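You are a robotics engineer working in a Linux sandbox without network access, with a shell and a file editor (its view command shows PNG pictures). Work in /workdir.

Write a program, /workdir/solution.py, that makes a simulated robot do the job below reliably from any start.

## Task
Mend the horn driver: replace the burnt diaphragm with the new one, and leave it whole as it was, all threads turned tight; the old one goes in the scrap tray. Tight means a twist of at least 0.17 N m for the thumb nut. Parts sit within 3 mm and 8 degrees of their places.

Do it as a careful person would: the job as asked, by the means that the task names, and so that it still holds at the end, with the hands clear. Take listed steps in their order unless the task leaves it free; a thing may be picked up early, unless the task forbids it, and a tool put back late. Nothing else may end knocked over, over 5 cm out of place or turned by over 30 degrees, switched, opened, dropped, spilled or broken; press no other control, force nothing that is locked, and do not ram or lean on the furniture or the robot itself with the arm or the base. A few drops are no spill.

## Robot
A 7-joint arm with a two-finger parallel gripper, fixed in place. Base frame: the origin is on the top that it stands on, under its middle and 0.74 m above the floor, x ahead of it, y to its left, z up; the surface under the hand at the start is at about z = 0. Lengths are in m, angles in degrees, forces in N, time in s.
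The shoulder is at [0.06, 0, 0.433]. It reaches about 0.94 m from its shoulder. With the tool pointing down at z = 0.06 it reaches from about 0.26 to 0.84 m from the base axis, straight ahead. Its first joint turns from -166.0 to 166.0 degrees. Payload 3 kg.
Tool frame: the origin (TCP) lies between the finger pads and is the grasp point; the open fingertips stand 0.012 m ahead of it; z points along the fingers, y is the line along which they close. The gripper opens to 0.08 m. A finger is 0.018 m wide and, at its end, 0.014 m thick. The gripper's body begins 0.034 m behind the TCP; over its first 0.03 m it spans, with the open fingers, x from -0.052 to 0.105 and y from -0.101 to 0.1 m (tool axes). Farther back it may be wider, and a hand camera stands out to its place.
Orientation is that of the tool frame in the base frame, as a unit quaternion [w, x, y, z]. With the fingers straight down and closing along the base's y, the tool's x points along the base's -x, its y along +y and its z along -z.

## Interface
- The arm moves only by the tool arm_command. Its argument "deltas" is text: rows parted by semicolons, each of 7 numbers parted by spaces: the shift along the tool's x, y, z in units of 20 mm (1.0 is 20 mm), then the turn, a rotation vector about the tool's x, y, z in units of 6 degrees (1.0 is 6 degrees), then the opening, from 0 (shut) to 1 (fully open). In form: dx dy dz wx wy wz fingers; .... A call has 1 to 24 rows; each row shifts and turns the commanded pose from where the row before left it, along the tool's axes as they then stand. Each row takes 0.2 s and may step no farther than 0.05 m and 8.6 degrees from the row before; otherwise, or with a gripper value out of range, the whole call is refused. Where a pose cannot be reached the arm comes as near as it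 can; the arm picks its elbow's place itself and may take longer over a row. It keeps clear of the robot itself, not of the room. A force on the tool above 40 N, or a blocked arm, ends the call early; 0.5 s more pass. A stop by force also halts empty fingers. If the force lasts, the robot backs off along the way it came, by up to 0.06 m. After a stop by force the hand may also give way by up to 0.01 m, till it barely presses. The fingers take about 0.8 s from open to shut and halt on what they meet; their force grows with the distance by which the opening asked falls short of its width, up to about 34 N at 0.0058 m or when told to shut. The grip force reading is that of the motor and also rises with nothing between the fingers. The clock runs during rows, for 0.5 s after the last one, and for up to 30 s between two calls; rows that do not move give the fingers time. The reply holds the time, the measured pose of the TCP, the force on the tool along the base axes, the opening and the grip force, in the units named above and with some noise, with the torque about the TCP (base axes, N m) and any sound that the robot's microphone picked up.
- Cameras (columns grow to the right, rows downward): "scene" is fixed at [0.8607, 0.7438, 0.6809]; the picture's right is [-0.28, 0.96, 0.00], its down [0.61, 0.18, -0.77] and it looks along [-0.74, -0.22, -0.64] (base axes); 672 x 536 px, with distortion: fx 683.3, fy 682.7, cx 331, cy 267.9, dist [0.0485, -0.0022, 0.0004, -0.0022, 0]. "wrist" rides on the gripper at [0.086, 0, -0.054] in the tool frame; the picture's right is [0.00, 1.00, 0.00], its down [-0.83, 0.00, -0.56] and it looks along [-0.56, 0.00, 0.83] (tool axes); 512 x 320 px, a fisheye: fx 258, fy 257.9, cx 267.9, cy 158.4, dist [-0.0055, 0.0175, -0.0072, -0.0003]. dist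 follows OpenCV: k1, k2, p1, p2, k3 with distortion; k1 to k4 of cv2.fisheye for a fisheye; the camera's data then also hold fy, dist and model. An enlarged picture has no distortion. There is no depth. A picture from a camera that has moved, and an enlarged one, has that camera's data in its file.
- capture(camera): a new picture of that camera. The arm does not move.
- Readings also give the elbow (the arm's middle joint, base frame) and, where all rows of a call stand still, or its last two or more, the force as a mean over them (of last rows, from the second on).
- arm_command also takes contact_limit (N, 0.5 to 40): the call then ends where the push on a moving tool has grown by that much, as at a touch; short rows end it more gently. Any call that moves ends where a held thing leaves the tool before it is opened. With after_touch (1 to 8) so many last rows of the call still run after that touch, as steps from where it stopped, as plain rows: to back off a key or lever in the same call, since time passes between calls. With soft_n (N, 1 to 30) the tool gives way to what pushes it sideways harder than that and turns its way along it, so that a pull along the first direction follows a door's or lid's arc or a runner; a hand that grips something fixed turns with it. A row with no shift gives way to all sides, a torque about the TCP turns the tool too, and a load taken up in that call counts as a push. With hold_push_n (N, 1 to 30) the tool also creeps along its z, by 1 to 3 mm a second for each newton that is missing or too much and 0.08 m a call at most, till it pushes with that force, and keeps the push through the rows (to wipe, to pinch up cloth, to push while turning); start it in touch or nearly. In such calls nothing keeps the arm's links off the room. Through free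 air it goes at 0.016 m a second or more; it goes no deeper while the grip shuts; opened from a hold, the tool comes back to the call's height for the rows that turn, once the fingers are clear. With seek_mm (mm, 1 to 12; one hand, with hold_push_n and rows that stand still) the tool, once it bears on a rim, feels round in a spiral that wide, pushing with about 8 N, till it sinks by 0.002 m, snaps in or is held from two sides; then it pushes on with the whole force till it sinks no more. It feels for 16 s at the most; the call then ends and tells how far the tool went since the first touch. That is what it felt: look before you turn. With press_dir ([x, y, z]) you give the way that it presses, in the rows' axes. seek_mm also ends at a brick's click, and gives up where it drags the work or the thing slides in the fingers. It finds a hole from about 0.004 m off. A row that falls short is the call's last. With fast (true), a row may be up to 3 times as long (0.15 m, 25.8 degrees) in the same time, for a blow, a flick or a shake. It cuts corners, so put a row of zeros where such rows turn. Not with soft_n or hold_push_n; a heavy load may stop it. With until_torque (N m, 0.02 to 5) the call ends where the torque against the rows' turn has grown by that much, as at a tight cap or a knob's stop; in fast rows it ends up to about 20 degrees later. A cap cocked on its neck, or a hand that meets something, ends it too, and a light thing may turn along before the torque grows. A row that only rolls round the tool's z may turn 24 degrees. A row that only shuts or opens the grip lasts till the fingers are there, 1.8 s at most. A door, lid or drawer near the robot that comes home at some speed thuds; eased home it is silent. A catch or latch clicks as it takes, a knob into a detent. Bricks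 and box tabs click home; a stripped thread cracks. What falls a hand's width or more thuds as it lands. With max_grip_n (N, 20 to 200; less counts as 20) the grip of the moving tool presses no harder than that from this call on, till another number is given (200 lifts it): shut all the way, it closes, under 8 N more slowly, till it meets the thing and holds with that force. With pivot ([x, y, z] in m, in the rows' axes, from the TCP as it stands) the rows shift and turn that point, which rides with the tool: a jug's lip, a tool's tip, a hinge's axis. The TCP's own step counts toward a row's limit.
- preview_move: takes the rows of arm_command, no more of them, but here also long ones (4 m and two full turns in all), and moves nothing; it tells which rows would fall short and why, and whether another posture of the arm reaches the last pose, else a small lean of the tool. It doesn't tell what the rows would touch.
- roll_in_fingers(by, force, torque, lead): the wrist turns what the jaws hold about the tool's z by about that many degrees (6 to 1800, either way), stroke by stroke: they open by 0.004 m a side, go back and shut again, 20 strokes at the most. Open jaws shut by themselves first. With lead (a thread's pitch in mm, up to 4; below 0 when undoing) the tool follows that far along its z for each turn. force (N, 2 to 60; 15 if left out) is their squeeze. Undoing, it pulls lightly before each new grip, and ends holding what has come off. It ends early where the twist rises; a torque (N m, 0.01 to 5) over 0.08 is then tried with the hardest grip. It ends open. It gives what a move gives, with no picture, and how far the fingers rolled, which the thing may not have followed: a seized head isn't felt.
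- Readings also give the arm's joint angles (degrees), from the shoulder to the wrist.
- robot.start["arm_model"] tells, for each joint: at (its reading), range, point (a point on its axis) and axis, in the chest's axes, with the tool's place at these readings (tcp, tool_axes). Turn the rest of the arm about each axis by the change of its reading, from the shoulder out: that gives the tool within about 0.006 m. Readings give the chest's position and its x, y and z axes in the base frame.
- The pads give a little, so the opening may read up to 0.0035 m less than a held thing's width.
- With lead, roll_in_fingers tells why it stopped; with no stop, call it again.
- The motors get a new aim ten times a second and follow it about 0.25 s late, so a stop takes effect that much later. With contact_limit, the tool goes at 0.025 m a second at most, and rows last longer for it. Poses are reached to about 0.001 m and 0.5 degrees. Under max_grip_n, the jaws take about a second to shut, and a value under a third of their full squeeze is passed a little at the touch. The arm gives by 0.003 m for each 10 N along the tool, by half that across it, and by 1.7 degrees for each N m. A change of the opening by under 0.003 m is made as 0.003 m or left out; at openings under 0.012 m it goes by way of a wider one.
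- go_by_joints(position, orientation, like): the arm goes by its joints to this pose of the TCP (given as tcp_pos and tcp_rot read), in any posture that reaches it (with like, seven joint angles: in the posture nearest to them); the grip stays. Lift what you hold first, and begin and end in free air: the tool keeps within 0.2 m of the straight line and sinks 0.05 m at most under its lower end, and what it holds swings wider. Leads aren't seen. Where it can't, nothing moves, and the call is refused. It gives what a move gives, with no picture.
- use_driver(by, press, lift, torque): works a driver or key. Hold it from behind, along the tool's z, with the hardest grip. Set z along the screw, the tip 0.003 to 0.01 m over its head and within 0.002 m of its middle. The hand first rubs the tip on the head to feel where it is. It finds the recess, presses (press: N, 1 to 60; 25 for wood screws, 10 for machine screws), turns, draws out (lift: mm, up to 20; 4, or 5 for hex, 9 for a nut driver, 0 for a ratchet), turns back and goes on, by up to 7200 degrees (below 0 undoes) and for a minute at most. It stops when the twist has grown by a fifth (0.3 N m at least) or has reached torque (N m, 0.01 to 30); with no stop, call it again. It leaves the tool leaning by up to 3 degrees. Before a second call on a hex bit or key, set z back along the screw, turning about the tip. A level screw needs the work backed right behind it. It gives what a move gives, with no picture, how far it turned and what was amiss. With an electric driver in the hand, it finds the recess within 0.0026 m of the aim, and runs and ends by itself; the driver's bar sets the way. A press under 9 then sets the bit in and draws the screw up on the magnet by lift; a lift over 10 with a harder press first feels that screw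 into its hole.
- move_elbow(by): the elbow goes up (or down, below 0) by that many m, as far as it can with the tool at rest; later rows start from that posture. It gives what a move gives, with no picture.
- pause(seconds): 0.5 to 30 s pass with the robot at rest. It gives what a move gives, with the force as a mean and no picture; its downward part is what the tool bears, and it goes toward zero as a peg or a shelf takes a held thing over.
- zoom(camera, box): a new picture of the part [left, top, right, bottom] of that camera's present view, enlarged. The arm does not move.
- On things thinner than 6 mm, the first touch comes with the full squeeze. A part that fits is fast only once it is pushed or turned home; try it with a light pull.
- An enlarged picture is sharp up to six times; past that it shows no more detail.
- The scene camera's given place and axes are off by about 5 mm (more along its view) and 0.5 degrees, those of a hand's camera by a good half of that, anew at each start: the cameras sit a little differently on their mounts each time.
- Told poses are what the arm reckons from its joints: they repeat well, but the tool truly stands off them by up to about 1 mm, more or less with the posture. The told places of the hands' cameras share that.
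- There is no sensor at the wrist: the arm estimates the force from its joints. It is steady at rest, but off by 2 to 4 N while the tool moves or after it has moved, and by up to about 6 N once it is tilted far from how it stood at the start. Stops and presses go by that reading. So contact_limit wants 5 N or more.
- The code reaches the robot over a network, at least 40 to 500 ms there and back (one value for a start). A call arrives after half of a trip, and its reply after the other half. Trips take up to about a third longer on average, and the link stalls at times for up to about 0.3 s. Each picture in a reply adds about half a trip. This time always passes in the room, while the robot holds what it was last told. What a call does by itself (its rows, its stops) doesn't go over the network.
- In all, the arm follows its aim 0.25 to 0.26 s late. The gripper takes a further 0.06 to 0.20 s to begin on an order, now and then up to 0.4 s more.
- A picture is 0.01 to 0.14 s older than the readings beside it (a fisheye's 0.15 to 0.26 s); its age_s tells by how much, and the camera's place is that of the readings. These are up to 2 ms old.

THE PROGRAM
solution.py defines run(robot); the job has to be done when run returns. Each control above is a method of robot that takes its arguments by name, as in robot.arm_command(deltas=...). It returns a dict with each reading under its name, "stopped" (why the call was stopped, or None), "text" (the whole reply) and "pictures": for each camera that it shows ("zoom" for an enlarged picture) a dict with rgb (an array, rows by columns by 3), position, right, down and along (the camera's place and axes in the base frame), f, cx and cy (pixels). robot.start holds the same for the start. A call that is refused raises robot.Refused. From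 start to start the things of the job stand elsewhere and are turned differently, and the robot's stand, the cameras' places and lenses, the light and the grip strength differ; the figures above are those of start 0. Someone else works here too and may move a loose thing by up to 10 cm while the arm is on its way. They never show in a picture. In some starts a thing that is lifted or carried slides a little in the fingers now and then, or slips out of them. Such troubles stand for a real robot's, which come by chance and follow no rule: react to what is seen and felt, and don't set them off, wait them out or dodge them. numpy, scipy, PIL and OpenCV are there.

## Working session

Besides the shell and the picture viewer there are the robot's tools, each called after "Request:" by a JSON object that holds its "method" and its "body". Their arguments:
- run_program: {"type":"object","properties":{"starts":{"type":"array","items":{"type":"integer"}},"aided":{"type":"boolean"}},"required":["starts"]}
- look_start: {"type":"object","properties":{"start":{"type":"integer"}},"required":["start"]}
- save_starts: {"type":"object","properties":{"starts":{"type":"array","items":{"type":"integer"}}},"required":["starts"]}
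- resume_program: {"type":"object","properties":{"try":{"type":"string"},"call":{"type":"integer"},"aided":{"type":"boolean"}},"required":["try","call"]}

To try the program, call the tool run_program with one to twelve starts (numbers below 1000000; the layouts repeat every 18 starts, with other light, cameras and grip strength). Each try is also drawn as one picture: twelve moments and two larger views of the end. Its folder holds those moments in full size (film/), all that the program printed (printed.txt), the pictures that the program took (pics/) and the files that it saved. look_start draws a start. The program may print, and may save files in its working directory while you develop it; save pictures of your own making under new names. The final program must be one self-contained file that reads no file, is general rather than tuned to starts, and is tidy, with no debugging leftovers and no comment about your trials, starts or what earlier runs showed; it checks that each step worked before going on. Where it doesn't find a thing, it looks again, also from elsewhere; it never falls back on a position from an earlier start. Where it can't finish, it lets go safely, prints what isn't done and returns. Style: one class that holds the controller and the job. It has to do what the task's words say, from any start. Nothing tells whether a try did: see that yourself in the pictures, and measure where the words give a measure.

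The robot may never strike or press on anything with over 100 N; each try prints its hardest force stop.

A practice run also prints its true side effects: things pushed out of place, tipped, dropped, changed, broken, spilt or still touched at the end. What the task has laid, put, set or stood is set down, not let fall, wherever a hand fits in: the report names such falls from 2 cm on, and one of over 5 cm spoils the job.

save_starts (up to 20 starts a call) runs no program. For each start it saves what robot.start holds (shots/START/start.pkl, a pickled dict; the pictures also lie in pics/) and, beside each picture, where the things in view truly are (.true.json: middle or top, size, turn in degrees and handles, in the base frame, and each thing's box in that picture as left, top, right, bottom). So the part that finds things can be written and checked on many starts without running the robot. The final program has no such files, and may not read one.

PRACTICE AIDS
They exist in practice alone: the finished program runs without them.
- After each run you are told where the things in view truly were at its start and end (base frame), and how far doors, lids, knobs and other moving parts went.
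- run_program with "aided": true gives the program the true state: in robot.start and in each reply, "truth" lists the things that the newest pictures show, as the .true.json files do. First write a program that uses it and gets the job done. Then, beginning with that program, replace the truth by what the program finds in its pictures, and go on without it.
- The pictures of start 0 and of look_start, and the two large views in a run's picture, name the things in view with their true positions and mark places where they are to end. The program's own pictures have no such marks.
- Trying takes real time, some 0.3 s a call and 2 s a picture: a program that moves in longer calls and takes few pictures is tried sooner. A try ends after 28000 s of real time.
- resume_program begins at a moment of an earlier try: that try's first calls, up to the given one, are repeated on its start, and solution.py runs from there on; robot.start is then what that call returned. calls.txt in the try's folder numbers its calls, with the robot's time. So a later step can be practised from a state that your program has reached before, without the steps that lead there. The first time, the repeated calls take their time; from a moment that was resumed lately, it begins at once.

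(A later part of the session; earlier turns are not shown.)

```bash
cd /workdir && grep -v elbow runs/062_start1011/log.txt | head -40 | cut -c1-300; ls runs/062_start1011/state*
```

```text
[0 0s] == step survey
[15 18s] leaflet (array([-183., -479.]), -173) [([-0.176, -0.483, 0.133], 97.0)]
[32 44s] driver [ 120.8 -499.7    0. ] yaw -29.7 tilt 0.0 sup 0.82 pins 0.0 true [ 120. -500.   33.] yaw 90.0 tilt 0
   mount [1.62 1.64 3.9 ] [ 0.13  0.15 -0.13]
[32 44s] leaflet (array([-182., -485.]), -173) [([-0.176, -0.483, 0.133], 97.0)]
[32 44s] tray False None
[32 44s] tray True (array([  97., -194.,    4.]), 87)
[32 44s] == step put_aside first nut
[36 63s] driver [ 120.9 -499.6    0. ] yaw -29.6 tilt 0.0 sup 0.87 pins 0.0 true [ 120. -500.   33.] yaw 90.0 tilt 0
(1.5 -6 -0.07)(1.1 -4 -0.01)(1.4 -3 0.05)(1.4 -6 0.11)(1.5 -5 0.11)(1.7 -6 0.17)(1.5 -5 0.10)(1.6 -6 0.05)(1.8 -6 0.00)(-0.2 -0 -0.07)[59 135s] take first nut precheck 0.87 open 0.024 grip 32.0 F [-1.1, -0.4, -0.5]
[62 139s] held first nut [-1.2 -0.1  0.6] lean [-0.2  4. ] yaw -83.4 sup 0.90 open 0.024
[66 147s] lower first nut [ 274.1 -456.6   26. ] turn-az 130 lean [ 3.7 -1.5] above 0.4 miss [-0.2 -0.4  0.1]
[69 150s] shows first nut [ 274.5 -455.5   25.5] yaw -18.0 tilt 0.0 sup 0.98 true [ 274. -456.   16.] yaw -86.0 tilt 0
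[69 150s] == step put_aside second nut
[74 160s] driver [ 121.1 -499.5    0. ] yaw -29.6 tilt 0.0 sup 0.88 pins 0.0 true [ 120. -500.   33.] yaw 90.0 tilt 0
(1.7 -6 0.15)(1.6 -10 0.10)(1.0 -8 0.20)(1.6 -7 -0.08)(1.8 -7 -0.01)(0.7 -4 0.12)[93 208s] take second nut precheck 0.88 open 0.024 grip 32.3 F [-2.0, -1.1, -3.7]
(1.8 -9 0.04)(1.8 -6 -0.11)(1.4 -6 0.14)(-0.2 -0 -0.04)[102 237s] take second nut precheck 0.88 open 0.025 grip 32.2 F [-1.5, 0.0, -0.5]
[105 241s] held second nut [-0.5  0.   0. ] lean [0.1 1.8] yaw -74.5 sup 0.91 open 0.025
[109 249s] lower second nut [ 191.1 -643.8   25.5] turn-az 150 lean [ 1.7 -0.6] above 0.3 miss [-0.5 -0.2 -0.3]
[112 252s] shows second nut [ 190.8 -642.9   25.5] yaw -3.3 tilt 0.0 sup 0.94 true [ 190. -644.   16.] yaw -70.0 tilt 0
[112 252s] == step put_aside third nut
[117 262s] driver [ 121.  -499.1    0. ] yaw -30.1 tilt 0.0 sup 0.85 pins 0.0 true [ 120. -499.   33.] yaw 90.0 tilt 0
(2.0 -8 0.23)(1.3 -8 0.16)(1.9 -4 -0.07)(1.9 -8 -0.07)(1.2 -2 -0.06)(1.8 -6 -0.04)(1.4 -3 0.16)(1.6 -3 -0.04)(1.7 -6 0.06)(0.3 1 0.13)[142 337s] take third nut precheck 0.85 open 0.0241 grip 32.5 F [0.6, -0.5, 1.0]
[145 341s] held third nut [-0.6 -0.1  0.4] lean [-0.5  1.8] yaw -81.9 sup 0.86 open 0.0241
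[150 350s] lower third nut [ 256.6 -584.5   25.9] turn-az 170 lean [1.7 0.7] above 0.7 miss [0.2 0.2 0.1]
[153 354s] shows third nut [ 257.3 -583.4   25.5] yaw 16.9 tilt 0.0 sup 0.91 true [ 256. -584.   16.] yaw -51.0 tilt 0
[153 354s] == step put_aside cover
[156 357s] driver [ 121.8 -499.1    0. ] yaw -29.3 tilt 0.0 sup 0.85 pins 0.0 true [ 121. -499.   33.] yaw 90.0 tilt 0
[157 357s] grasp cover [ 121.8 -499.1   71.8] turn-az 84 lean [ 0. -0.] gap 7.5
[166 372s] take cover precheck 0.83 open 0.0598 grip 31.8 F [-0.9, -0.6, -0.1]
[169 376s] held cover [-0.2  0.4  5.7] lean [-0.1 -0.6] yaw -30.0 sup 0.79 open 0.0598
[173 385s] lower cover [ 369.2 -534.3   18.7] turn-az 60 lean [0.1 0.6] above 1.2 miss [ 0.4 -0.2 -0.3]
[176 388s] shows cover [ 369.2 -534.1   13. ] yaw -30.2 tilt 0.0 sup 0.86 true [ 368. -535.   11.] yaw 89.0 tilt 0
[176 388s] == step scrap_burnt
[179 393s] tray True (array([ 100., -195.,    4.]), 85)
[182 396s] driver [ 121.5 -499.2    0. ] yaw -29.3 tilt 0.0 sup 0.93 pins 0.0 true [ 121. -499.   33.] yaw 90.0 tilt 0
[183 396s] grasp burnt diaphragm [ 121.5 -499.2   65.7] turn-az 74 lean [ 0. -0.] gap 1.4
[192 409s] take burnt diaphragm precheck 0.99 open 0.0512 grip 31.9 F [0.0, 0.7, 1.1]
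[195 412s] held burnt diaphragm [0.2 0.7 7.1] lean [ 0.1 -0.2] yaw 3.0 sup 0.89 open 0.0512
[201 441s] lower burnt diaphragm [  98.4 -215.7   20.2] turn-az 161 lean [ 6.9 -4. ] above 2.2 miss [ 0.1 -0.2  0. ]
runs/062_start1011/state_0.pkl
runs/062_start1011/state_112.pkl
runs/062_start1011/state_153.pkl
runs/062_start1011/state_176.pkl
runs/062_start1011/state_210.pkl
runs/062_start1011/state_273.pkl
runs/062_start1011/state_317.pkl
runs/062_start1011/state_32.pkl
runs/062_start1011/state_376.pkl
runs/062_start1011/state_429.pkl
runs/062_start1011/state_485.pkl
runs/062_start1011/state_505.pkl
runs/062_start1011/state_521.pkl
runs/062_start1011/state_69.pkl
```

```bash
cd /workdir && ls && cat build.sh && cat mkres.py && wc -l src/*.py && cat src/d_job.py
```

```text
build.sh
colstat.py
e1.py
e2.py
e3.py
e4.py
e5.py
e6.py
ed.py
el.py
geo.py
lib0.py
lib1.py
mkres.py
mont.py
pics
pr.sh
runs
shots
sol_039.py
sol_041.py
sol_final1.py
sol_final2.py
solution.py
src
src_v1
src_v2
src_v3
src_v4
src_v5
src_v6
src_v7
start0
tab.py
v
cat src/a_head.py src/a2_shapes.py src/b_motion.py src/c_fit.py src/d_job.py src/${1:-z_dev}.py > solution.py && python3 -m pyflakes solution.py 2>/dev/null; python3 -c "import ast;ast.parse(open('solution.py').read())" && wc -l solution.py
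import sys
run,n,body=sys.argv[1:4]
s=open('src/z_dev.py').read().split('def run(robot):')[0]
s+='''
def run(robot):
    import glob, json
    from PIL import Image
    P = Proxy(robot); rep = P.capture(camera='wrist'); P.start = dict(P.pause(seconds=0.5), pictures=rep['pictures'], arm_model=pickle.load(open('/workdir/shots/0/start.pkl', 'rb'))['arm_model'])
    job = Dev(P); st = pickle.load(open('/workdir/runs/%s/state_%s.pkl', 'rb')); aim = job.pose.copy()
    job.__dict__.update(st); job.read(P.start); job.aim = aim
    idx = [(f, json.load(open(f))) for f in sorted(glob.glob('/workdir/runs/%s/pics/*.json')) if 'true' not in f]
    for v in job.table_views:
        f = min(idx, key=lambda t: np.abs(np.array(t[1]['position']) - v['position']).sum() + abs(t[1]['f'] - v['f']) + np.abs(np.array(t[1]['along']) - v['along']).sum() + abs(t[1]['age_s'] - v['age_s']))[0]
        v['rgb'] = np.array(Image.open(f[:-4] + 'png').convert('RGB')); v['image'] = v['rgb'].astype(np.float32) / 255 / st['balance']['scene' if v['tool'] is None else 'wrist'][0].astype(np.float32); v['hsv'] = cv2.cvtColor(v['image'], cv2.COLOR_RGB2HSV)
    job.sup = 0
    try:
%s
    except Exception: print(traceback.format_exc())
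    _print('\\n'.join(l[:170] for l in _out if 'elbow' not in l)[-3500:])
''' % (run,n,run,'\n'.join('        '+l for l in body.split(';;')))
open('src/z_res.py','w').write(s)
    68 src/a2_shapes.py
   327 src/a_head.py
   336 src/b_motion.py
   364 src/c_fit.py
    37 src/d_collect.py
   410 src/d_job.py
    13 src/t_a.py
    30 src/t_fits.py
    22 src/t_fk.py
    51 src/t_geom.py
    34 src/t_geom2.py
    44 src/t_geom3.py
    16 src/t_geom4.py
    42 src/t_geom5.py
    27 src/t_geom6.py
    15 src/t_held.py
    20 src/t_leaf.py
     6 src/t_leaf2.py
    11 src/t_loose.py
     7 src/t_m.py
    10 src/t_m2.py
     9 src/t_m3.py
    63 src/t_survey.py
    17 src/t_sv.py
    27 src/t_way.py
    14 src/t_x.py
   105 src/z_dev.py
   104 src/z_exp.py
     4 src/z_final.py
     7 src/z_probe.py
   108 src/z_res.py
  2348 total

    # ---------------------------------------------------------------- handling parts

    def plan_grasp(self, name):
        """The best pose at which to close the fingers round a part."""
        part, (centre, axes), options = part_of(name), self.places[name], []
        pitches = [0] if name in self.fitted else np.arange(-180, 180, 5)
        holds = [(0, 0), (0, 0.002), (0, 0.004)]            # off the pads' middle: aside and ahead
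        fallen = name in NUTS and tilt_of(axes) > 20
        if fallen and tilt_of(axes) > 120:                  # a nut on its head is taken by its stem
            centre, holds = centre - 0.02 * axes[:, 2], [(0, 0.004)]
        elif fallen:
            holds += [(-0.003, 0.006), (0.003, 0.006), (-0.005, 0.008), (0.005, 0.008)]
        for turn in np.arange(0, 360, 5):
            awkward = 0
            if name == COVER:
                awkward = 2 * abs(wrap(turn + 90, 120))     # one hole is to face the camera
            elif name == NEW:
                off = abs(wrap(turn - 90, 60))              # the fingers are to pass between the studs
                awkward = 0.1 * off if off <= 10 else 15
            for pitch in pitches:
                tool = axes @ about_z(turn) @ FINGERS_DOWN @ spin([0, np.radians(pitch), 0])
                if tool[2, 2] > -0.6:
                    continue
                for aside, ahead in holds:
                    pose = pose_with(centre - tool @ [aside, 0, part['depth'] + ahead], tool)
                    cost = (awkward + abs(pitch) + 0.3 * np.linalg.norm(pose[4:])
                            + (1500 if fallen else 6000) * ahead + 0.01 * abs(pose[3] - self.aim[3]))
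                    options.append((cost, pose))
        pose = self.choose(options, part['width'] + 0.01, ignore=name)
        if pose is None:
            raise LookupError(f'the hand does not get at the {name}')
        return pose

    def close_in(self, name, grasp):
        """Brings the open fingers round a part, feeling for anything in their way."""
        arrived = self.approach(backed(grasp, 0.022))
        if not arrived or self.move(backed(self.aim, -0.022), 0.003, contact_limit=7):
            self.doubt(name)
            raise LookupError(f'the fingers met something beside the {name}')

    def doubt(self, name):
        """A nut that the fingers missed may have left its stud, so it is looked for as a loose part."""
        if name in NUTS:
            self.fitted.discard(name)

    def pick(self, name):
        """Takes a part from the driver, or from wherever it lies, and lifts it."""
        part, loose = part_of(name), name not in self.fitted
        if loose:
            self.locate(name)
        else:
            self.see_driver()
        grasp, place = self.plan_grasp(name), self.places[name]
        self.set_opening(part['width'] + 0.01)
        self.travel(backed(grasp, 0.045))
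        (centre, _), support = self.fit(round_pieces(part['shape']), place, [self.close_up_of(name, place)],
                                        [0.003, 0.003, 0, 0, 0, 0], MEDIUM + FINE)
        if support < 0.4 or apart(centre, place[0]) > 0.002:
            raise LookupError(f'the {name} is no longer where it was')
        self.close_in(name, grasp)
        self.set_opening(0)
        if not self.grips(name):
            raise LookupError(f'the fingers did not close on the {name}')
        self.take(name, place)
        self.fitted.discard(name)
        if self.move(raised(self.aim, 0.02), 0.002, contact_limit=12):
            self.let_go()
            if apart(place[0], self.seat_of(name)[0]) < 0.003:
                self.fitted.add(name)
            raise LookupError(f'the {name} does not come free')
        self.move(raised(self.aim, 0.008), rest=2)
        depth = self.in_hand[0][2]
        self.measure_held()
        if loose and self.in_hand[0][2] > depth + 0.008:
            self.put_straight_down()
            raise LookupError(f'the {name} slides in the fingers')

    def grips(self, name):
        """Whether the shut fingers stand as far apart as a piece of this part is wide."""
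        return any(abs(self.opening + 0.001 - 2 * radius) < 0.003
                   for _, _, bottom, top, radius, _ in part_of(name)['shape'] if top > bottom)

    def take(self, name, place):
        """Notes that the fingers hold the part that is at this place."""
        tool = tool_axes(self.pose)
        self.held, self.in_hand = name, (tool.T @ (place[0] - self.pose[:3]) * [1, 0, 1], tool.T @ place[1])
        del self.bodies[name]
        self.stood.discard(name)

    def let_go(self):
        """Notes that the part is no longer held, and where it was last."""
        name, self.held = self.held, None
        self.note(name, self.held_place(self.pose))
        return name

    def release(self):
        width = part_of(self.let_go())['width']
        self.set_opening(width + 0.01)
        self.move(backed(self.aim, 0.045), 0.01, rest=2)

    def put_straight_down(self):
        """Lowers the held part where the hand is until it touches, and lets go of it."""
        self.move(raised(self.aim, 0.008 - self.aim[2]), 0.002, contact_limit=6)
        self.release()

    def lower(self, goal, entry=0.0):
        """Lowers the held part until it touches; tells how far above the goal that was."""
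        start = raised(goal, entry + 0.004)
        self.travel(raised(goal, 0.035))
        if self.approach(start):
            self.move(raised(self.aim, -entry - 0.0075), 0.001, contact_limit=6)
        return self.pose[2] - goal[2]

    def free_spot(self, name):
        """A point of bare table near the driver with room for a part and for the hand."""
        radius = max(piece[4] for piece in part_of(name)['shape'])
        spots = np.vstack([self.driver[0] + out * heading(np.arange(0, 360, 8))
                           for out in np.arange(0.13, 0.3, 0.015)])
        rings = spots[:, None] + np.vstack([share * (radius + 0.03) * heading(np.arange(0, 360, 30))
                                            for share in (0.1, 0.55, 1.0)])
        bare = np.max([sample(view, mask_of(view, 'table'), rings) for view in self.table_views], 0).mean(1)
        costs = apart(spots, self.driver[0]) + np.maximum(0.97 - bare, 0) * 3
        off_middle = np.abs(apart(spots, SHOULDER) - 0.56)
        costs += 2 * np.maximum(off_middle - 0.11, 0) + 4 * np.maximum(off_middle - 0.16, 0)
        askew = tilt_of(FINGERS_DOWN @ self.in_hand[1]) > 20
        for other, bodies in self.bodies.items():
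            wanted = {'magnet': 0.075, 'leaflet': 0.16, 'stand': 0.13, NEW: 0.1}.get(other, 0.05)
            if other not in self.fitted:
                gaps = np.min([gap_to(body, spots) for body in bodies], 0) - radius
                costs += 5 * np.maximum(wanted + 0.04 * askew - gaps, 0) + 10 * (gaps < 0.015)
        return spots[costs.argmin()]

    def plan_set_down(self, name, points):
        """The pose that stands the held part on one of these points, as upright as the arm can."""
        part, (centre, axes), options = part_of(name), self.in_hand, []
        rims = centre + np.vstack([rim_points(part['shape']), -part['foot'] * UP]) @ axes.T
        own_lean = lean_of(FINGERS_DOWN @ axes[:, 2])
        leans = [UPRIGHT] + [heading(way)[:2] * lean for lean in range(8, 50, 8) for way in range(0, 360, 30)]
        for turn in bearing(points[0]) + np.arange(TURN_RANGE[0] + 5, TURN_RANGE[1], 10):
            righting = -about_z(turn)[:2, :2] @ own_lean
            for lean in [righting, *np.outer(np.arange(20, 56, 2.5), unit(righting)), *leans]:
                tool = tool_axes(pose_of(points[0], turn, lean))
                cost = tilt_of(tool @ axes) + 0.02 * abs(turn - self.aim[3])
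                over = at_height(-tool @ centre, -(rims @ tool[2]).min())
                options += [(cost + 200 * apart(point, points[0]), pose_of(point + over, turn, lean))
                            for point in points]
        pose = self.choose(options, part['width'] + 0.01)
        if pose is None:
            raise LookupError(f'there is no way to set the {name} down')
        return pose

    def set_down(self, points):
        """Stands the held part on one of these points; tells whether it stays upright there."""
        name = self.held
        goal = self.plan_set_down(name, points)
        above = self.lower(goal)
        if above > 0.0125:
            self.bodies[f'obstacle {len(self.bodies)}'] = [post(self.held_place(goal)[0], 0.03, above)]
            raise LookupError(f'the {name} met something on its way down')
        self.release()
        centre, axes = self.places[name]
        upright = at_height(centre, points[0][2] + part_of(name)['foot']), about_z(angle_of(axes[:, 0]))
        if self.shows_at(name, upright):
            self.stood.add(name)
        return name in self.stood

    def park(self):
        return self.set_down([self.free_spot(self.held)])

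    def plan_seating(self, name):
        """The pose that brings the held part home on the driver."""
        part, (centre, axes), (target, seat) = part_of(name), self.in_hand, self.seat_of(name)
        foot, askew = -part['foot'] * UP, tilt_of(FINGERS_DOWN @ axes)
        if askew > 4:
            raise LookupError(f'the {name} sits askew in the fingers')
        if name in NUTS:
            target = target + THREAD_LENGTH * UP
            tools = [about_z(bearing(target) + STROKE[1]) @ FINGERS_DOWN]
        else:
            tools = [seat @ about_z(turn) @ axes.T for turn in range(0, 360, part['period'])]
        options = []
        for index, tool in enumerate(tools):
            if askew < 1.5:
                tool = about_z(pose_with(target, tool)[3]) @ FINGERS_DOWN
            pose = pose_with(target + foot - tool @ (centre + axes @ foot), tool)
            cost = 5 * (index > 0) * (name == COVER) + 0.01 * abs(pose[3] - self.aim[3])
            options.append((cost, raised(pose, 0.003)))     # at the end the fingertips all but touch
        pose = self.choose(options, part['width'] + 0.004)
        if pose is None:
            raise LookupError(f'this hold on the {name} does not suit its seat')
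        return raised(pose, -0.003)

    def seat(self, name):
        """Fetches a part and lowers it onto its pins or studs; it is still held afterwards."""
        if name == COVER:
            self.see_driver()                               # the held cover will hide it
        self.pick(name)
        part, goal = part_of(name), self.plan_seating(name)
        for nudge in (0, 0, *(part['play'] * heading(np.array([0, 180, 60, 240, 120, 300])))):
            if name != COVER:
                self.see_driver(goal[3])
            self.travel(raised(self.plan_seating(name), 0.035))
            self.measure_held()
            goal = self.plan_seating(name)
            goal[:3] += nudge + (self.stud_offset(name) if name in NUTS else 0)
            above = self.lower(goal, part['entry'])
            if above < 0.0035 and self.thread_takes() if name in NUTS else abs(above) < 0.002:
                return
            self.move(raised(self.aim, 0.02), 0.005)
        raise LookupError(f'the {name} does not go home')

    # ---------------------------------------------------------------- threads

    def reach_nut(self, name, turn):
        """Brings the open fingers round a nut on its stud; returns the stud's point for the TCP."""
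        self.set_opening(NUT_OPENING)
        self.see_driver(bearing(self.driver[0]) + turn)
        point = at_height(self.seat_of(name)[0], NUT_GRIP_HEIGHT)
        grasp = pose_of(point, bearing(point) + turn)
        self.travel(raised(grasp, 0.035))
        self.close_in(name, grasp)
        return at_height(self.aim, NUT_GRIP_HEIGHT)

    @staticmethod
    def rolled(start, turn):
        """A pose, followed by those that roll the hand from it to this turn from its bearing."""
        last = bearing(start[:3]) + turn
        turns = np.linspace(start[3], last, int(np.ceil(abs(last - start[3]) / 23.9)) + 1)
        return [pose_of(start[:3], turn, start[4:]) for turn in turns]

    def regrip(self, name, point, turn):
        """Takes a new hold of a nut on its stud, with the hand at this turn."""
        back = self.rolled(pose_of(point, self.aim[3], self.aim[4:]), turn)
        grips = [self.grip, *[NUT_OPENING / FULL_OPENING] * len(back), 0]
        if self.send([back[0], *back, back[-1]], grips) or not self.grips(name):
            self.doubt(name)
            raise LookupError(f'the fingers did not close on the {name}')

    def stroke(self, turn, pull):
        """Rolls the gripped nut to this turn, pulling or pressing lightly; tells if it was stopped."""
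        poses = self.rolled(raised(self.aim, pull), turn)
        return self.send(poses, [0] * len(poses))

    def thread_takes(self):
        """Gives the held nut a turn on its stud; tells whether it then withstands a light pull."""
        self.stroke(STROKE[0], -0.001)
        self.move(raised(self.aim, 0.003), rest=2)
        return self.aim[2] - self.pose[2] > 0.0012

    def comes_off(self, name):
        """Pulls lightly at the gripped nut; tells whether that lifts it off its stud."""
        self.take(name, (self.pose[:3] - 0.0005 * UP, np.eye(3)))
        self.fitted.discard(name)
        if self.move(raised(self.aim, 0.008), 0.001, contact_limit=6):
            self.fitted.add(self.let_go())
            return False
        self.move(raised(self.aim, 0.025), 0.01, rest=2)
        self.measure_held()
        return True

    def unscrew(self, name):
        """Undoes a nut and lifts it off its stud."""
        point = self.reach_nut(name, STROKE[0])
        for count in range(18):
            self.regrip(name, point, STROKE[0])
            stopped = self.stroke(STROKE[1], 0.0025)
            gave_way = self.aim[2] - self.pose[2] < 0.001
            if (stopped or gave_way or count >= 9) and self.comes_off(name):
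                return
        raise LookupError(f'the {name} does not come off')

    def start_nut(self, name):
        """Sets a nut on its stud and runs it most of the way down; returns the stud's point for the TCP."""
        self.seat(name)
        self.fitted.add(self.let_go())
        point = at_height(self.seat_of(name)[0], NUT_GRIP_HEIGHT)
        self.regrip(name, point, STROKE[1])
        for count in range(7):
            self.stroke(STROKE[0], -0.001 if count < 2 else 0)
            self.regrip(name, point, STROKE[1])
        return point

    def leave_nut(self):
        self.set_opening(NUT_OPENING)
        self.move(raised(self.aim, 0.03), 0.01)

    # ---------------------------------------------------------------- the steps

    def put_aside(self, name):
        """Takes a nut or the cover off the driver and stands it on the table."""
        for _ in range(4):
            if name in NUTS and name in self.fitted:
                self.unscrew(name)
            else:
                self.pick(name)
            if self.park():
                return
        raise LookupError(f'the {name} does not stay upright')

    def find_tray(self):
        for near in self.sightings('tray', None if self.tray is None else self.tray[0]):
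            if self.hover(at_height(near, 0.02), 0.13) and self.see_tray(self.wide('wrist'), 0.35):
                return
        raise LookupError('the scrap tray is not to be seen')

    def scrap_burnt(self):
        """Sets the burnt diaphragm down in the scrap tray."""
        offsets = lattice([0, -0.01, 0.01, -0.02, 0.02], [0, -0.01, 0.01], [0])[:, :3]
        for _ in range(4):
            self.find_tray()
            centre, turn = self.tray
            if BURNT not in self.fitted:
                self.locate(BURNT)
                off = np.abs(about_z(turn).T @ (self.places[BURNT][0] - centre))
                if (off < [TRAY[0] - 0.018, TRAY[1] - 0.018, 0.02]).all():
                    return
            self.pick(BURNT)
            self.set_down(centre + offsets @ about_z(turn).T)
        raise LookupError('the burnt diaphragm is not in the tray')

    def put_on(self, name):
        """Puts the new diaphragm or the cover on the driver."""
        self.seat(name)
        self.release()
        self.fitted.add(name)
        self.hover(at_height(self.driver[0], 0.06), 0.08)
        if not self.fit_driver([self.close_up(at_height(self.driver[0], 0.06), 0.068)]):
            self.fitted.discard(name)
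            raise LookupError(f'the {name} does not sit right')

    def tighten(self, name):
        """Turns a nut, which it first sets on its stud if need be, until it is tight.

        The wrist feels the twist only roughly, so each stop is followed by a firm turn in which
        the fingers slip round the head; the nut is tight once the wrist stops again at once.
        """
        point = self.reach_nut(name, STROKE[1]) if name in self.fitted else self.start_nut(name)
        for _ in range(7):
            rolling = self.robot.roll_in_fingers(by=500, force=20, torque=TIGHT, lead=THREAD_PITCH)
            self.read(rolling)
            self.aim, self.grip = self.pose.copy(), NUT_OPENING / FULL_OPENING
            self.regrip(name, point, STROKE[1])
            if 'torque' in str(rolling['stopped']):
                self.move(pose_of(point, self.aim[3] - 96))
                if rolling['fingers rolled'] < 45:
                    return self.leave_nut()
            elif self.comes_off(name):
                raise LookupError(f'the thread of the {name} has not taken')
            self.regrip(name, point, STROKE[1])
        raise LookupError(f'the {name} does not get tight')

    def check_nut(self, name):
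        """Tries a nut's twist once more, and feels whether it is down on the cover and not jammed above."""
        self.tighten(name)
        self.set_opening(0)
        top = at_height(self.seat_of(name)[0], PARTS['nut']['seat'] + 0.0055 + FINGERTIP)
        self.move(pose_of(top + 0.006 * UP, self.aim[3]), 0.005, contact_limit=8)
        self.move(raised(self.aim, -0.009), 0.001, contact_limit=6)
        above = self.pose[2] - top[2]
        self.move(raised(self.aim, 0.02), 0.01)
        if above > 0.002:
            self.unscrew(name)
            raise LookupError(f'the {name} was jammed above its seat')

    def recover(self):
        """Frees the hand: what it holds is stood on the table, and it draws back."""
        self.aim = self.pose.copy()
        if self.held:
            self.move(raised(self.aim, 0.03), 0.01)
            self.park()
        else:
            self.set_opening(min(self.opening + 0.008, FULL_OPENING))
            self.move(backed(self.aim, 0.045 * (self.aim[2] < 0.12)), 0.01)

    def attempt(self, step, *arguments):
        """Carries out a step, beginning it anew after a mishap."""
        for count in range(10):
            try:
                if count:
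                    self.recover()
                return step(*arguments)
            except (LookupError, self.robot.Refused) as trouble:
                print(f'Setback: {trouble}.')
        raise RuntimeError('a step failed again and again')

    def withdraw(self):
        """Lets go safely and lifts the hand clear."""
        with suppress(LookupError, self.robot.Refused):
            self.recover()
        with suppress(LookupError, self.robot.Refused):
            if self.held:
                self.put_straight_down()
        self.move(raised(self.aim, max(0.22 - self.aim[2], 0)))

    def run(self):
        steps = [('find the driver', self.survey)]
        steps += [(f'take off the {name}', self.put_aside, name) for name in (*NUTS, COVER)]
        steps += [(f'put the {BURNT} in the scrap tray', self.scrap_burnt)]
        steps += [(f'fit the {name}', self.put_on, name) for name in (NEW, COVER)]
        steps += [(f'screw on the {name}', self.tighten, name) for name in NUTS]
        steps += [(f'check the {name}', self.check_nut, name) for name in NUTS]
        try:
            while steps:
                self.attempt(*steps[0][1:])
                steps.pop(0)
            print('The driver is mended.')
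        except Exception as trouble:
            print(f'Stopped: {trouble}. Not done: ' + ', '.join(step[0] for step in steps))
        self.withdraw()
```

```bash
cd /workdir && cat src/a_head.py src/a2_shapes.py
```

```text
"""Replace the burnt diaphragm of a horn driver and close the driver again."""
import heapq
import re
from contextlib import suppress
from itertools import product

import cv2
import numpy as np
from scipy.ndimage import gaussian_filter1d
from scipy.spatial.transform import Rotation

UP = np.array([0.0, 0.0, 1.0])
UPRIGHT = (0.0, 0.0)
FINGERS_DOWN = np.diag([-1.0, 1.0, -1.0])
SHOULDER = np.array([0.06, 0.0, 0.433])
UPPER_ARM, FOREARM = 0.3266, 0.3928
WRIST_BEND = -17.0                  # the least angle from the forearm's line outward to the fingers
FOLDED, STRETCHED = 0.235, 0.718    # the least and the most from the shoulder to the wrist
PLAIN_POSTURE = (-8, 0, 136, 0, 52, 0)  # joints two to seven, elbow up
STANDING = (-15, 0, 35, 0, 20, 0)       # so upright that the arm turns past the robot's own mast
TWISTED, FLIPPED = 30.0, 90.0       # twists of the arm that may hinder it, and that surely do
FULL_OPENING = 0.08
FINGERTIP = 0.012                   # how far the fingers reach beyond the TCP
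TURN_RANGE = (-95.0, 185.0)         # the hand's turn from its bearing that suits the last joint

COVER, NEW, BURNT = 'cover', 'new diaphragm', 'burnt diaphragm'
NUTS = ('first nut', 'second nut', 'third nut')

# Hue range (degrees), least and most saturation, after white balance.
COLOURS = {
    'red': (-18, 16, 0.42, 1.0),
    'blue': (195, 260, 0.25, 1.0),
    'yellow': (36, 56, 0.60, 1.0),
    'brass': (24, 62, 0.35, 1.0),
    'cork': (22, 38, 0.38, 0.72),
    'brown': (9, 28, 0.1, 1.0),
}
GLARE = 195                     # polished brass may mirror a lamp and look all but white
# Colour, height at which it shows, and area, of the things as they are told in a wide picture.
LOOKS = {
    COVER: ('red', 0.012, 0.0108),
    'tray': ('yellow', 0.018, 0.0155),
    'cork': ('cork', 0.008, 0.0068),
    NEW: ('blue', 0.010, 0.0025),
    BURNT: ('brown', 0.010, 0.0025),
    'nut': ('brass', 0.018, 0.0007),
    'pole': ('red', 0.0, 0.00053),
}
LEAFLET = (0.21, 0.0965, 0.265)  # half width, half depth, height
TRAY = (0.065, 0.055, 0.028, 0.004)  # half length, half width, height, floor

# A shape is a list of upright pieces (x, y, bottom, top, radius, colour); one without height is a
# circle on a face. A part's origin is the middle of the piece by which it is gripped.
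STUDS = [(0.0, 0.046), (-0.03984, -0.023), (0.03984, -0.023)]
PIN_RADIUS = 0.02175
MAGNET_TOP, COVER_TOP, PIN_TOP, STUD_TOP = 0.0523, 0.057, 0.0595, 0.0652


def diaphragm(colour):
    shape = [(0, 0, -0.0055, 0.0055, 0.02595, colour), (0, 0, 0.0055, 0.0055, 0.0172, None)]
    shape += [(x, 0, 0.0055, 0.0055, 0.0018, None) for x in (-PIN_RADIUS, PIN_RADIUS)]
    return dict(shape=shape, size=0.027, foot=0.0085, width=0.052, depth=0.008,
                seat=0.0577, entry=0.007, play=0.0007, period=180)


# size: of a ball round the origin that holds the part; foot: the origin's height on the table;
# width: in the jaws; depth: of the origin ahead of the TCP; seat: the origin's height when it is
# home on the driver; entry: how far it slides down its pins or studs; play: how far aside it still
# finds them; period: of its symmetry.
PARTS = {
    'nut': dict(shape=[(0, 0, -0.0255, -0.0055, 0.0065, 'brass'), (0, 0, -0.0055, 0.0045, 0.0125, 'brass'),
                       (0, 0, 0.0055, 0.0055, 0.0115, None)],
                size=0.026, foot=0.0255, width=0.025, depth=0.0005,
                seat=0.0827, entry=0.003, play=0.0011, period=None),
    COVER: dict(shape=[(0, 0, -0.013, -0.0083, 0.058, 'red'), (0, 0, -0.0083, 0.0078, 0.030, None),
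                       *[(x, y, -0.0083, -0.0083, 0.0035, None) for x, y in STUDS]],
                size=0.06, foot=0.013, width=0.060, depth=0.0065,
                seat=0.0653, entry=0.013, play=0.0007, period=120),
    NEW: diaphragm('blue'),
    BURNT: diaphragm('brown'),
}
THREAD_LENGTH = 0.0056          # how much higher than tight a nut stands when it is set on its stud
THREAD_PITCH = 1.0              # mm
NUT_GRIP_HEIGHT = 0.089         # keeps the fingertips above the cover's boss
NUT_OPENING = 0.034
STROKE = (-73.0, 163.0)         # the hand's turn from its bearing at the two ends of a stroke
TIGHT = 0.2                     # N m

COARSE = (0.010, 0.007, 0.005, 0.003)   # how far edges are looked for in the rounds of a fit
MEDIUM = (0.003, 0.002, 0.0015)
FINE = (0.0015, 0.001, 0.0007, 0.0007)


def about_z(degrees):
    return Rotation.from_euler('z', degrees, degrees=True).as_matrix()


def spin(vector):
    return Rotation.from_rotvec(vector).as_matrix()


def heading(degrees):
    a = np.radians(degrees)
    return np.stack([np.cos(a), np.sin(a), np.zeros_like(a)], -1)


def angle_of(vector):
    return np.degrees(np.arctan2(vector[1], vector[0]))


def wrap(degrees, period=360.0):
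    return (degrees + period / 2) % period - period / 2


def unit(vectors):
    return vectors / np.maximum(np.linalg.norm(vectors, axis=-1, keepdims=True), 1e-12)


def at_height(point, z):
    return np.array([point[0], point[1], z])


def apart(a, b):
    """Horizontal distance."""
    return np.linalg.norm(np.asarray(a)[..., :2] - np.asarray(b)[..., :2], axis=-1)


def bearing(point):
    return angle_of(point - SHOULDER)


def lean_of(axis):
    """The level rotation vector, in degrees, that takes the vertical to this axis."""
    return unit(np.cross(UP, axis))[:2] * np.degrees(np.arccos(np.clip(axis[2], -1, 1)))


def leaning(lean):
    return spin(np.radians([lean[0], lean[1], 0.0]))


def pose_of(point, turn, lean=UPRIGHT):
    """A tool pose is [x, y, z, turn about the vertical, lean x, lean y]."""
    return np.array([*point, turn, *lean], float)


def tool_axes(pose):
    return leaning(pose[4:]) @ about_z(pose[3]) @ FINGERS_DOWN


def backed(pose, distance):
    """The pose drawn back along the fingers."""
    return pose_of(pose[:3] - distance * tool_axes(pose)[:, 2], pose[3], pose[4:])


def between(start, goal, step):
    """Poses on the straight way to the goal, each at most one row from the last."""
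    way = goal - start
    count = max(np.linalg.norm(way[:3]) / step, (abs(way[3]) + np.linalg.norm(way[4:])) / 8, 1)
    return np.linspace(start, goal, int(np.ceil(count - 1e-6)) + 1)[1:]


def round_the_arm(start, goal):
    """Poses on a way that swings round the arm's column and bends out where the arm can't fold."""
    ends = [np.r_[apart(pose, SHOULDER), bearing(pose[:3]), pose[2:]] for pose in (start, goal)]
    poses = []
    for out, way, *rest in np.linspace(*ends, len(between(start, goal, 0.03)) + 1)[1:]:
        pose = np.r_[(SHOULDER + out * heading(way))[:2], rest]
        while span_of(pose) < least_span(pose) - 0.001:
            pose[:3] += 0.002 * heading(way)
        poses.append(pose)
    return poses


def span_of(pose):
    """How far the wrist is from the shoulder."""
    return np.linalg.norm(wrist_of(pose) - SHOULDER)


def least_span(pose):
    """How near the wrist may come to the shoulder; high up, the arm folds less well."""
    return FOLDED + 0.4 * np.clip(pose[2] - 0.12, 0, 0.2)


def raised(pose, height):
    return pose + [0, 0, height, 0, 0, 0]


def pose_with(point, axes):
    """The pose with these tool axes at this point, turned the way that the last joint allows."""
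    lean = lean_of(-axes[:, 2])
    turn = wrap(angle_of(leaning(lean).T @ -axes[:, 0]) - bearing(point) - np.mean(TURN_RANGE))
    return pose_of(point, bearing(point) + np.mean(TURN_RANGE) + turn, lean)


def tilt_of(axes):
    return np.degrees(np.arccos(np.clip(axes[2, 2], -1, 1)))


def lattice(xs, ys, zs, radius=0.0):
    return np.stack(np.meshgrid(xs, ys, zs, [radius]), -1).reshape(-1, 4)


def hand_points(width):
    """Balls (x, y, z, radius) in the tool frame that cover the hand at this opening."""
    balls = [lattice(np.linspace(-0.024, 0.024, 7), np.linspace(-0.101, 0.101, 26), [-0.034]),
             lattice([-0.034, 0.034], np.linspace(-0.102, 0.102, 11), [-0.06, -0.1]),
             lattice([-0.052, -0.044, -0.036], np.linspace(-0.018, 0.018, 5), [-0.039, -0.09]),
             lattice(np.linspace(0.07, 0.107, 6), np.linspace(-0.02, 0.02, 6), [-0.042, -0.09]),
             lattice([0], [0], [-0.15, -0.2, -0.25], 0.052),
             lattice([0], [-0.068], [-0.125], 0.024)]
    for out, z in ((0, 0.012), (0.007, 0.012), (0.014, 0.012), (0.015, 0), (0.027, -0.028)):
        balls.append(lattice([-0.009, -0.003, 0.003, 0.009], np.array([-1, 1]) * (width / 2 + out), [z]))
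    return np.vstack(balls)


def wrist_of(pose):
    """Where the arm's wrist is at this tool pose."""
    along, out = tool_axes(pose)[:, 2], heading(bearing(pose[:3]))
    return pose[:3] - 0.207 * along - 0.088 * unit(out - (out @ along) * along)


def project(view, points):
    """Pixel places of base-frame points; what the lens cannot see lands outside the picture."""
    v = (points - view['eye']) @ view['axes'].T
    off = np.maximum(np.hypot(v[..., 0], v[..., 1]), 1e-9)
    angle = np.arctan2(off, v[..., 2])
    k = view.get('dist')
    if view.get('model') == 'fisheye':
        seen = angle < 1.35
        a2 = angle ** 2
        scale = angle * (1 + a2 * (k[0] + a2 * (k[1] + a2 * (k[2] + a2 * k[3])))) / off
        x, y = v[..., 0] * scale, v[..., 1] * scale
    else:
        seen = angle < (1.2 if k is None else 0.85)
        depth = np.where(seen, v[..., 2], 1.0)
        x, y = v[..., 0] / depth, v[..., 1] / depth
        if k is not None:
            r2 = x * x + y * y
            scale = 1 + r2 * (k[0] + r2 * (k[1] + r2 * k[4]))
            x, y = (x * scale + 2 * k[2] * x * y + k[3] * (r2 + 2 * x * x),
                    y * scale + 2 * k[3] * x * y + k[2] * (r2 + 2 * y * y))
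    pixels = np.stack([view['f'] * x + view['cx'], view.get('fy', view['f']) * y + view['cy']], -1)
    return np.where(seen[..., None], pixels, -99.0).astype(np.float32)


def sample(view, image, points, outside=0.0):
    """An image's values at a two-dimensional array of base-frame points."""
    pixels = project(view, points)
    return cv2.remap(image.astype(np.float32, copy=False), pixels, None, cv2.INTER_LINEAR,
                     borderMode=cv2.BORDER_CONSTANT, borderValue=(outside,) * 3)


def mask_of(view, colour):
    """1 where the picture has this colour, else 0."""
    if colour not in view:
        hue, saturation, value = cv2.split(view['hsv'])
        if colour == 'table':
            mask = (saturation < 0.2) & (value > 0.45 * view['level']) & (value < 1.45 * view['level'])
        else:
            low, high, palest, deepest = COLOURS[colour]
            mask = (((hue - low) % 360 < high - low) & (saturation >= palest) & (saturation <= deepest)
                    & (value > 0.04))
            if colour == 'brass':
                mask |= view['rgb'].min(2) > GLARE
        view[colour] = mask.astype(np.float32)
    return view[colour]


def level_grid(centre, half, step, z):
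    line = np.arange(-half, half, step)
    x, y = np.meshgrid(centre[0] + line, centre[1] + line)
    return np.stack([x, y, np.full_like(x, z)], -1)


def prism(centre, turn, halves, height):
    """An upright convex body as rows (normal, offset); halves: its faces' distances all round."""
    normals = heading(turn + np.arange(len(halves)) * 360.0 / len(halves))
    sides = np.column_stack([normals, normals @ at_height(centre, 0) + halves])
    return np.vstack([sides, [0, 0, 1, height]])


def post(centre, radius, height):
    return prism(centre, 0, [radius] * 12, height)


def tent(centre, turn):
    half_width, half_depth, height = LEAFLET
    body = prism(centre, turn, [half_depth, half_width] * 2, height)
    for face in (0, 2):
        body[face, 2] = half_depth / height
        body[face] /= np.linalg.norm(body[face, :3])
    return body


def gap_to(body, points):
    """About how far points lie outside a convex body; below zero inside it."""
    return (points @ body[:, :3].T - body[:, 3]).max(-1)


def kind_of(name):
    return 'nut' if name in NUTS else name


def part_of(name):
    return PARTS[kind_of(name)]


def shifted(shape, x, y, z):
    return [(px + x, py + y, bottom + z, top + z, *rest) for px, py, bottom, top, *rest in shape]


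def round_pieces(shape):
    return [piece for piece in shape if piece[0] == piece[1] == 0]


def rim_points(shape):
    """Points round the rims of a shape's solid pieces."""
    ring = heading(np.arange(0, 360, 15))
    return np.vstack([[x, y, z] + radius * ring for x, y, bottom, top, radius, _ in shape
                      if top > bottom for z in (bottom, top)])


def bodies_of(shape, centre, axes):
    """Upright posts that enclose a shape's solid pieces."""
    clouds = [centre + rim_points([piece]) @ axes.T for piece in shape if piece[3] > piece[2]]
    return [post(cloud.mean(0), max(apart(cloud, cloud.mean(0)).max(), 0.004), cloud[:, 2].max())
            for cloud in clouds]


def outlines(shape, eye):
    """The edges of a shape that an eye sees, all in the shape's frame.

    Returns their points, the directions across them, the piece of each, and which of them
    border on the background.
    """
    points, alongs, outs, pieces, borders = [], [], [], [], []

    def add(piece, places, along, out, border):
        points.append(places)
        alongs.append(np.broadcast_to(along, places.shape))
        outs.append(np.broadcast_to(out, places.shape))
        pieces.append(np.full(len(places), piece))
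        borders.append(np.broadcast_to(border, len(places)))

    for piece, (x, y, bottom, top, radius, _) in enumerate(shape):
        middle = np.array([x, y, 0.0])
        out = heading(np.linspace(0, 360, int(np.clip(radius * 2400, 16, 96)), endpoint=False))
        ring = middle + radius * out
        wall_seen = (((eye - ring) * out).sum(1) > 0) & (top > bottom)
        for z, side in ((top, 1), (bottom, -1))[:1 + (top > bottom)]:
            cap_seen = side * (eye[2] - z) > 0
            seen = wall_seen | cap_seen
            add(piece, (ring + z * UP)[seen], np.cross(UP, out[seen]), out[seen] + side * UP,
                (wall_seen != cap_seen)[seen])
        if top > bottom and apart(eye, middle) > radius:
            heights = np.arange(bottom + 0.001, top - 0.0005, 0.0015)[:, None]
            for side in (-1, 1):
                swing = side * np.degrees(np.arccos(radius / apart(eye, middle)))
                flank = heading(angle_of(eye - middle) + swing)
                add(piece, middle + radius * flank + heights * UP, UP, flank, True)
    points, alongs, outs, pieces, borders = map(np.concatenate, (points, alongs, outs, pieces, borders))

    sight = eye - points
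    seen = np.ones(len(points), bool)
    for piece, (x, y, bottom, top, radius, _) in enumerate(shape):
        if top > bottom:
            rise = np.where(np.abs(sight[:, 2]) < 1e-9, 1e-9, sight[:, 2])
            slab = np.sort([(z - points[:, 2]) / rise for z in (bottom + 0.0004, top - 0.0004)], 0)
            offset, level = points[:, :2] - [x, y], sight[:, :2]
            nearest = np.clip(-(offset * level).sum(1) / (level ** 2).sum(1), *np.maximum(slab, 0))
            inside = np.linalg.norm(offset + nearest[:, None] * level, axis=1) < radius + 0.0004
            seen &= ~(inside & (slab[1] > 0) & (pieces != piece))
    across = unit(np.cross(sight, alongs))
    across *= np.sign((across * outs).sum(1))[:, None]
    return points[seen], across[seen], pieces[seen], borders[seen]


def find_edges(view, image, points, across, reach, colour=False):
    """How far across each point the nearest clear edge lies, and how clear it is (0 to 1)."""
    offsets = np.linspace(-1.4 * reach, 1.4 * reach, 57)
    profile = sample(view, image, points[:, None] + offsets[:, None] * across[:, None], np.nan)
    slope = gaussian_filter1d(profile, 2.5, axis=1, order=1) * 2.5 * np.sqrt(2 * np.pi)
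    if colour:
        clarity = np.nan_to_num(-slope - 0.25) / 0.4
    else:
        brightness = gaussian_filter1d(profile.max(2), 5, axis=1)
        clarity = np.nan_to_num(np.linalg.norm(slope, axis=2) / (brightness + 0.1) - 0.03) / 0.25
    peaks = np.zeros(clarity.shape, bool)
    peaks[:, 8:-8] = (clarity[:, 8:-8] >= clarity[:, 7:-9]) & (clarity[:, 8:-8] > clarity[:, 9:-7])
    appeal = np.where(peaks, np.sqrt(np.maximum(clarity, 0)) * np.exp(-0.5 * (offsets / reach) ** 2), 0)
    best, rows = np.clip(appeal.argmax(1), 1, len(offsets) - 2), np.arange(len(points))
    before, peak, after = (clarity[rows, best + shift] for shift in (-1, 0, 1))
    nudge = 0.5 * (after - before) / np.maximum(2 * peak - before - after, 1e-6)
    return (offsets[best] + np.clip(nudge, -0.5, 0.5) * (offsets[1] - offsets[0]),
            np.clip(peak, 0, 1) * (appeal[rows, best] > 0))
```

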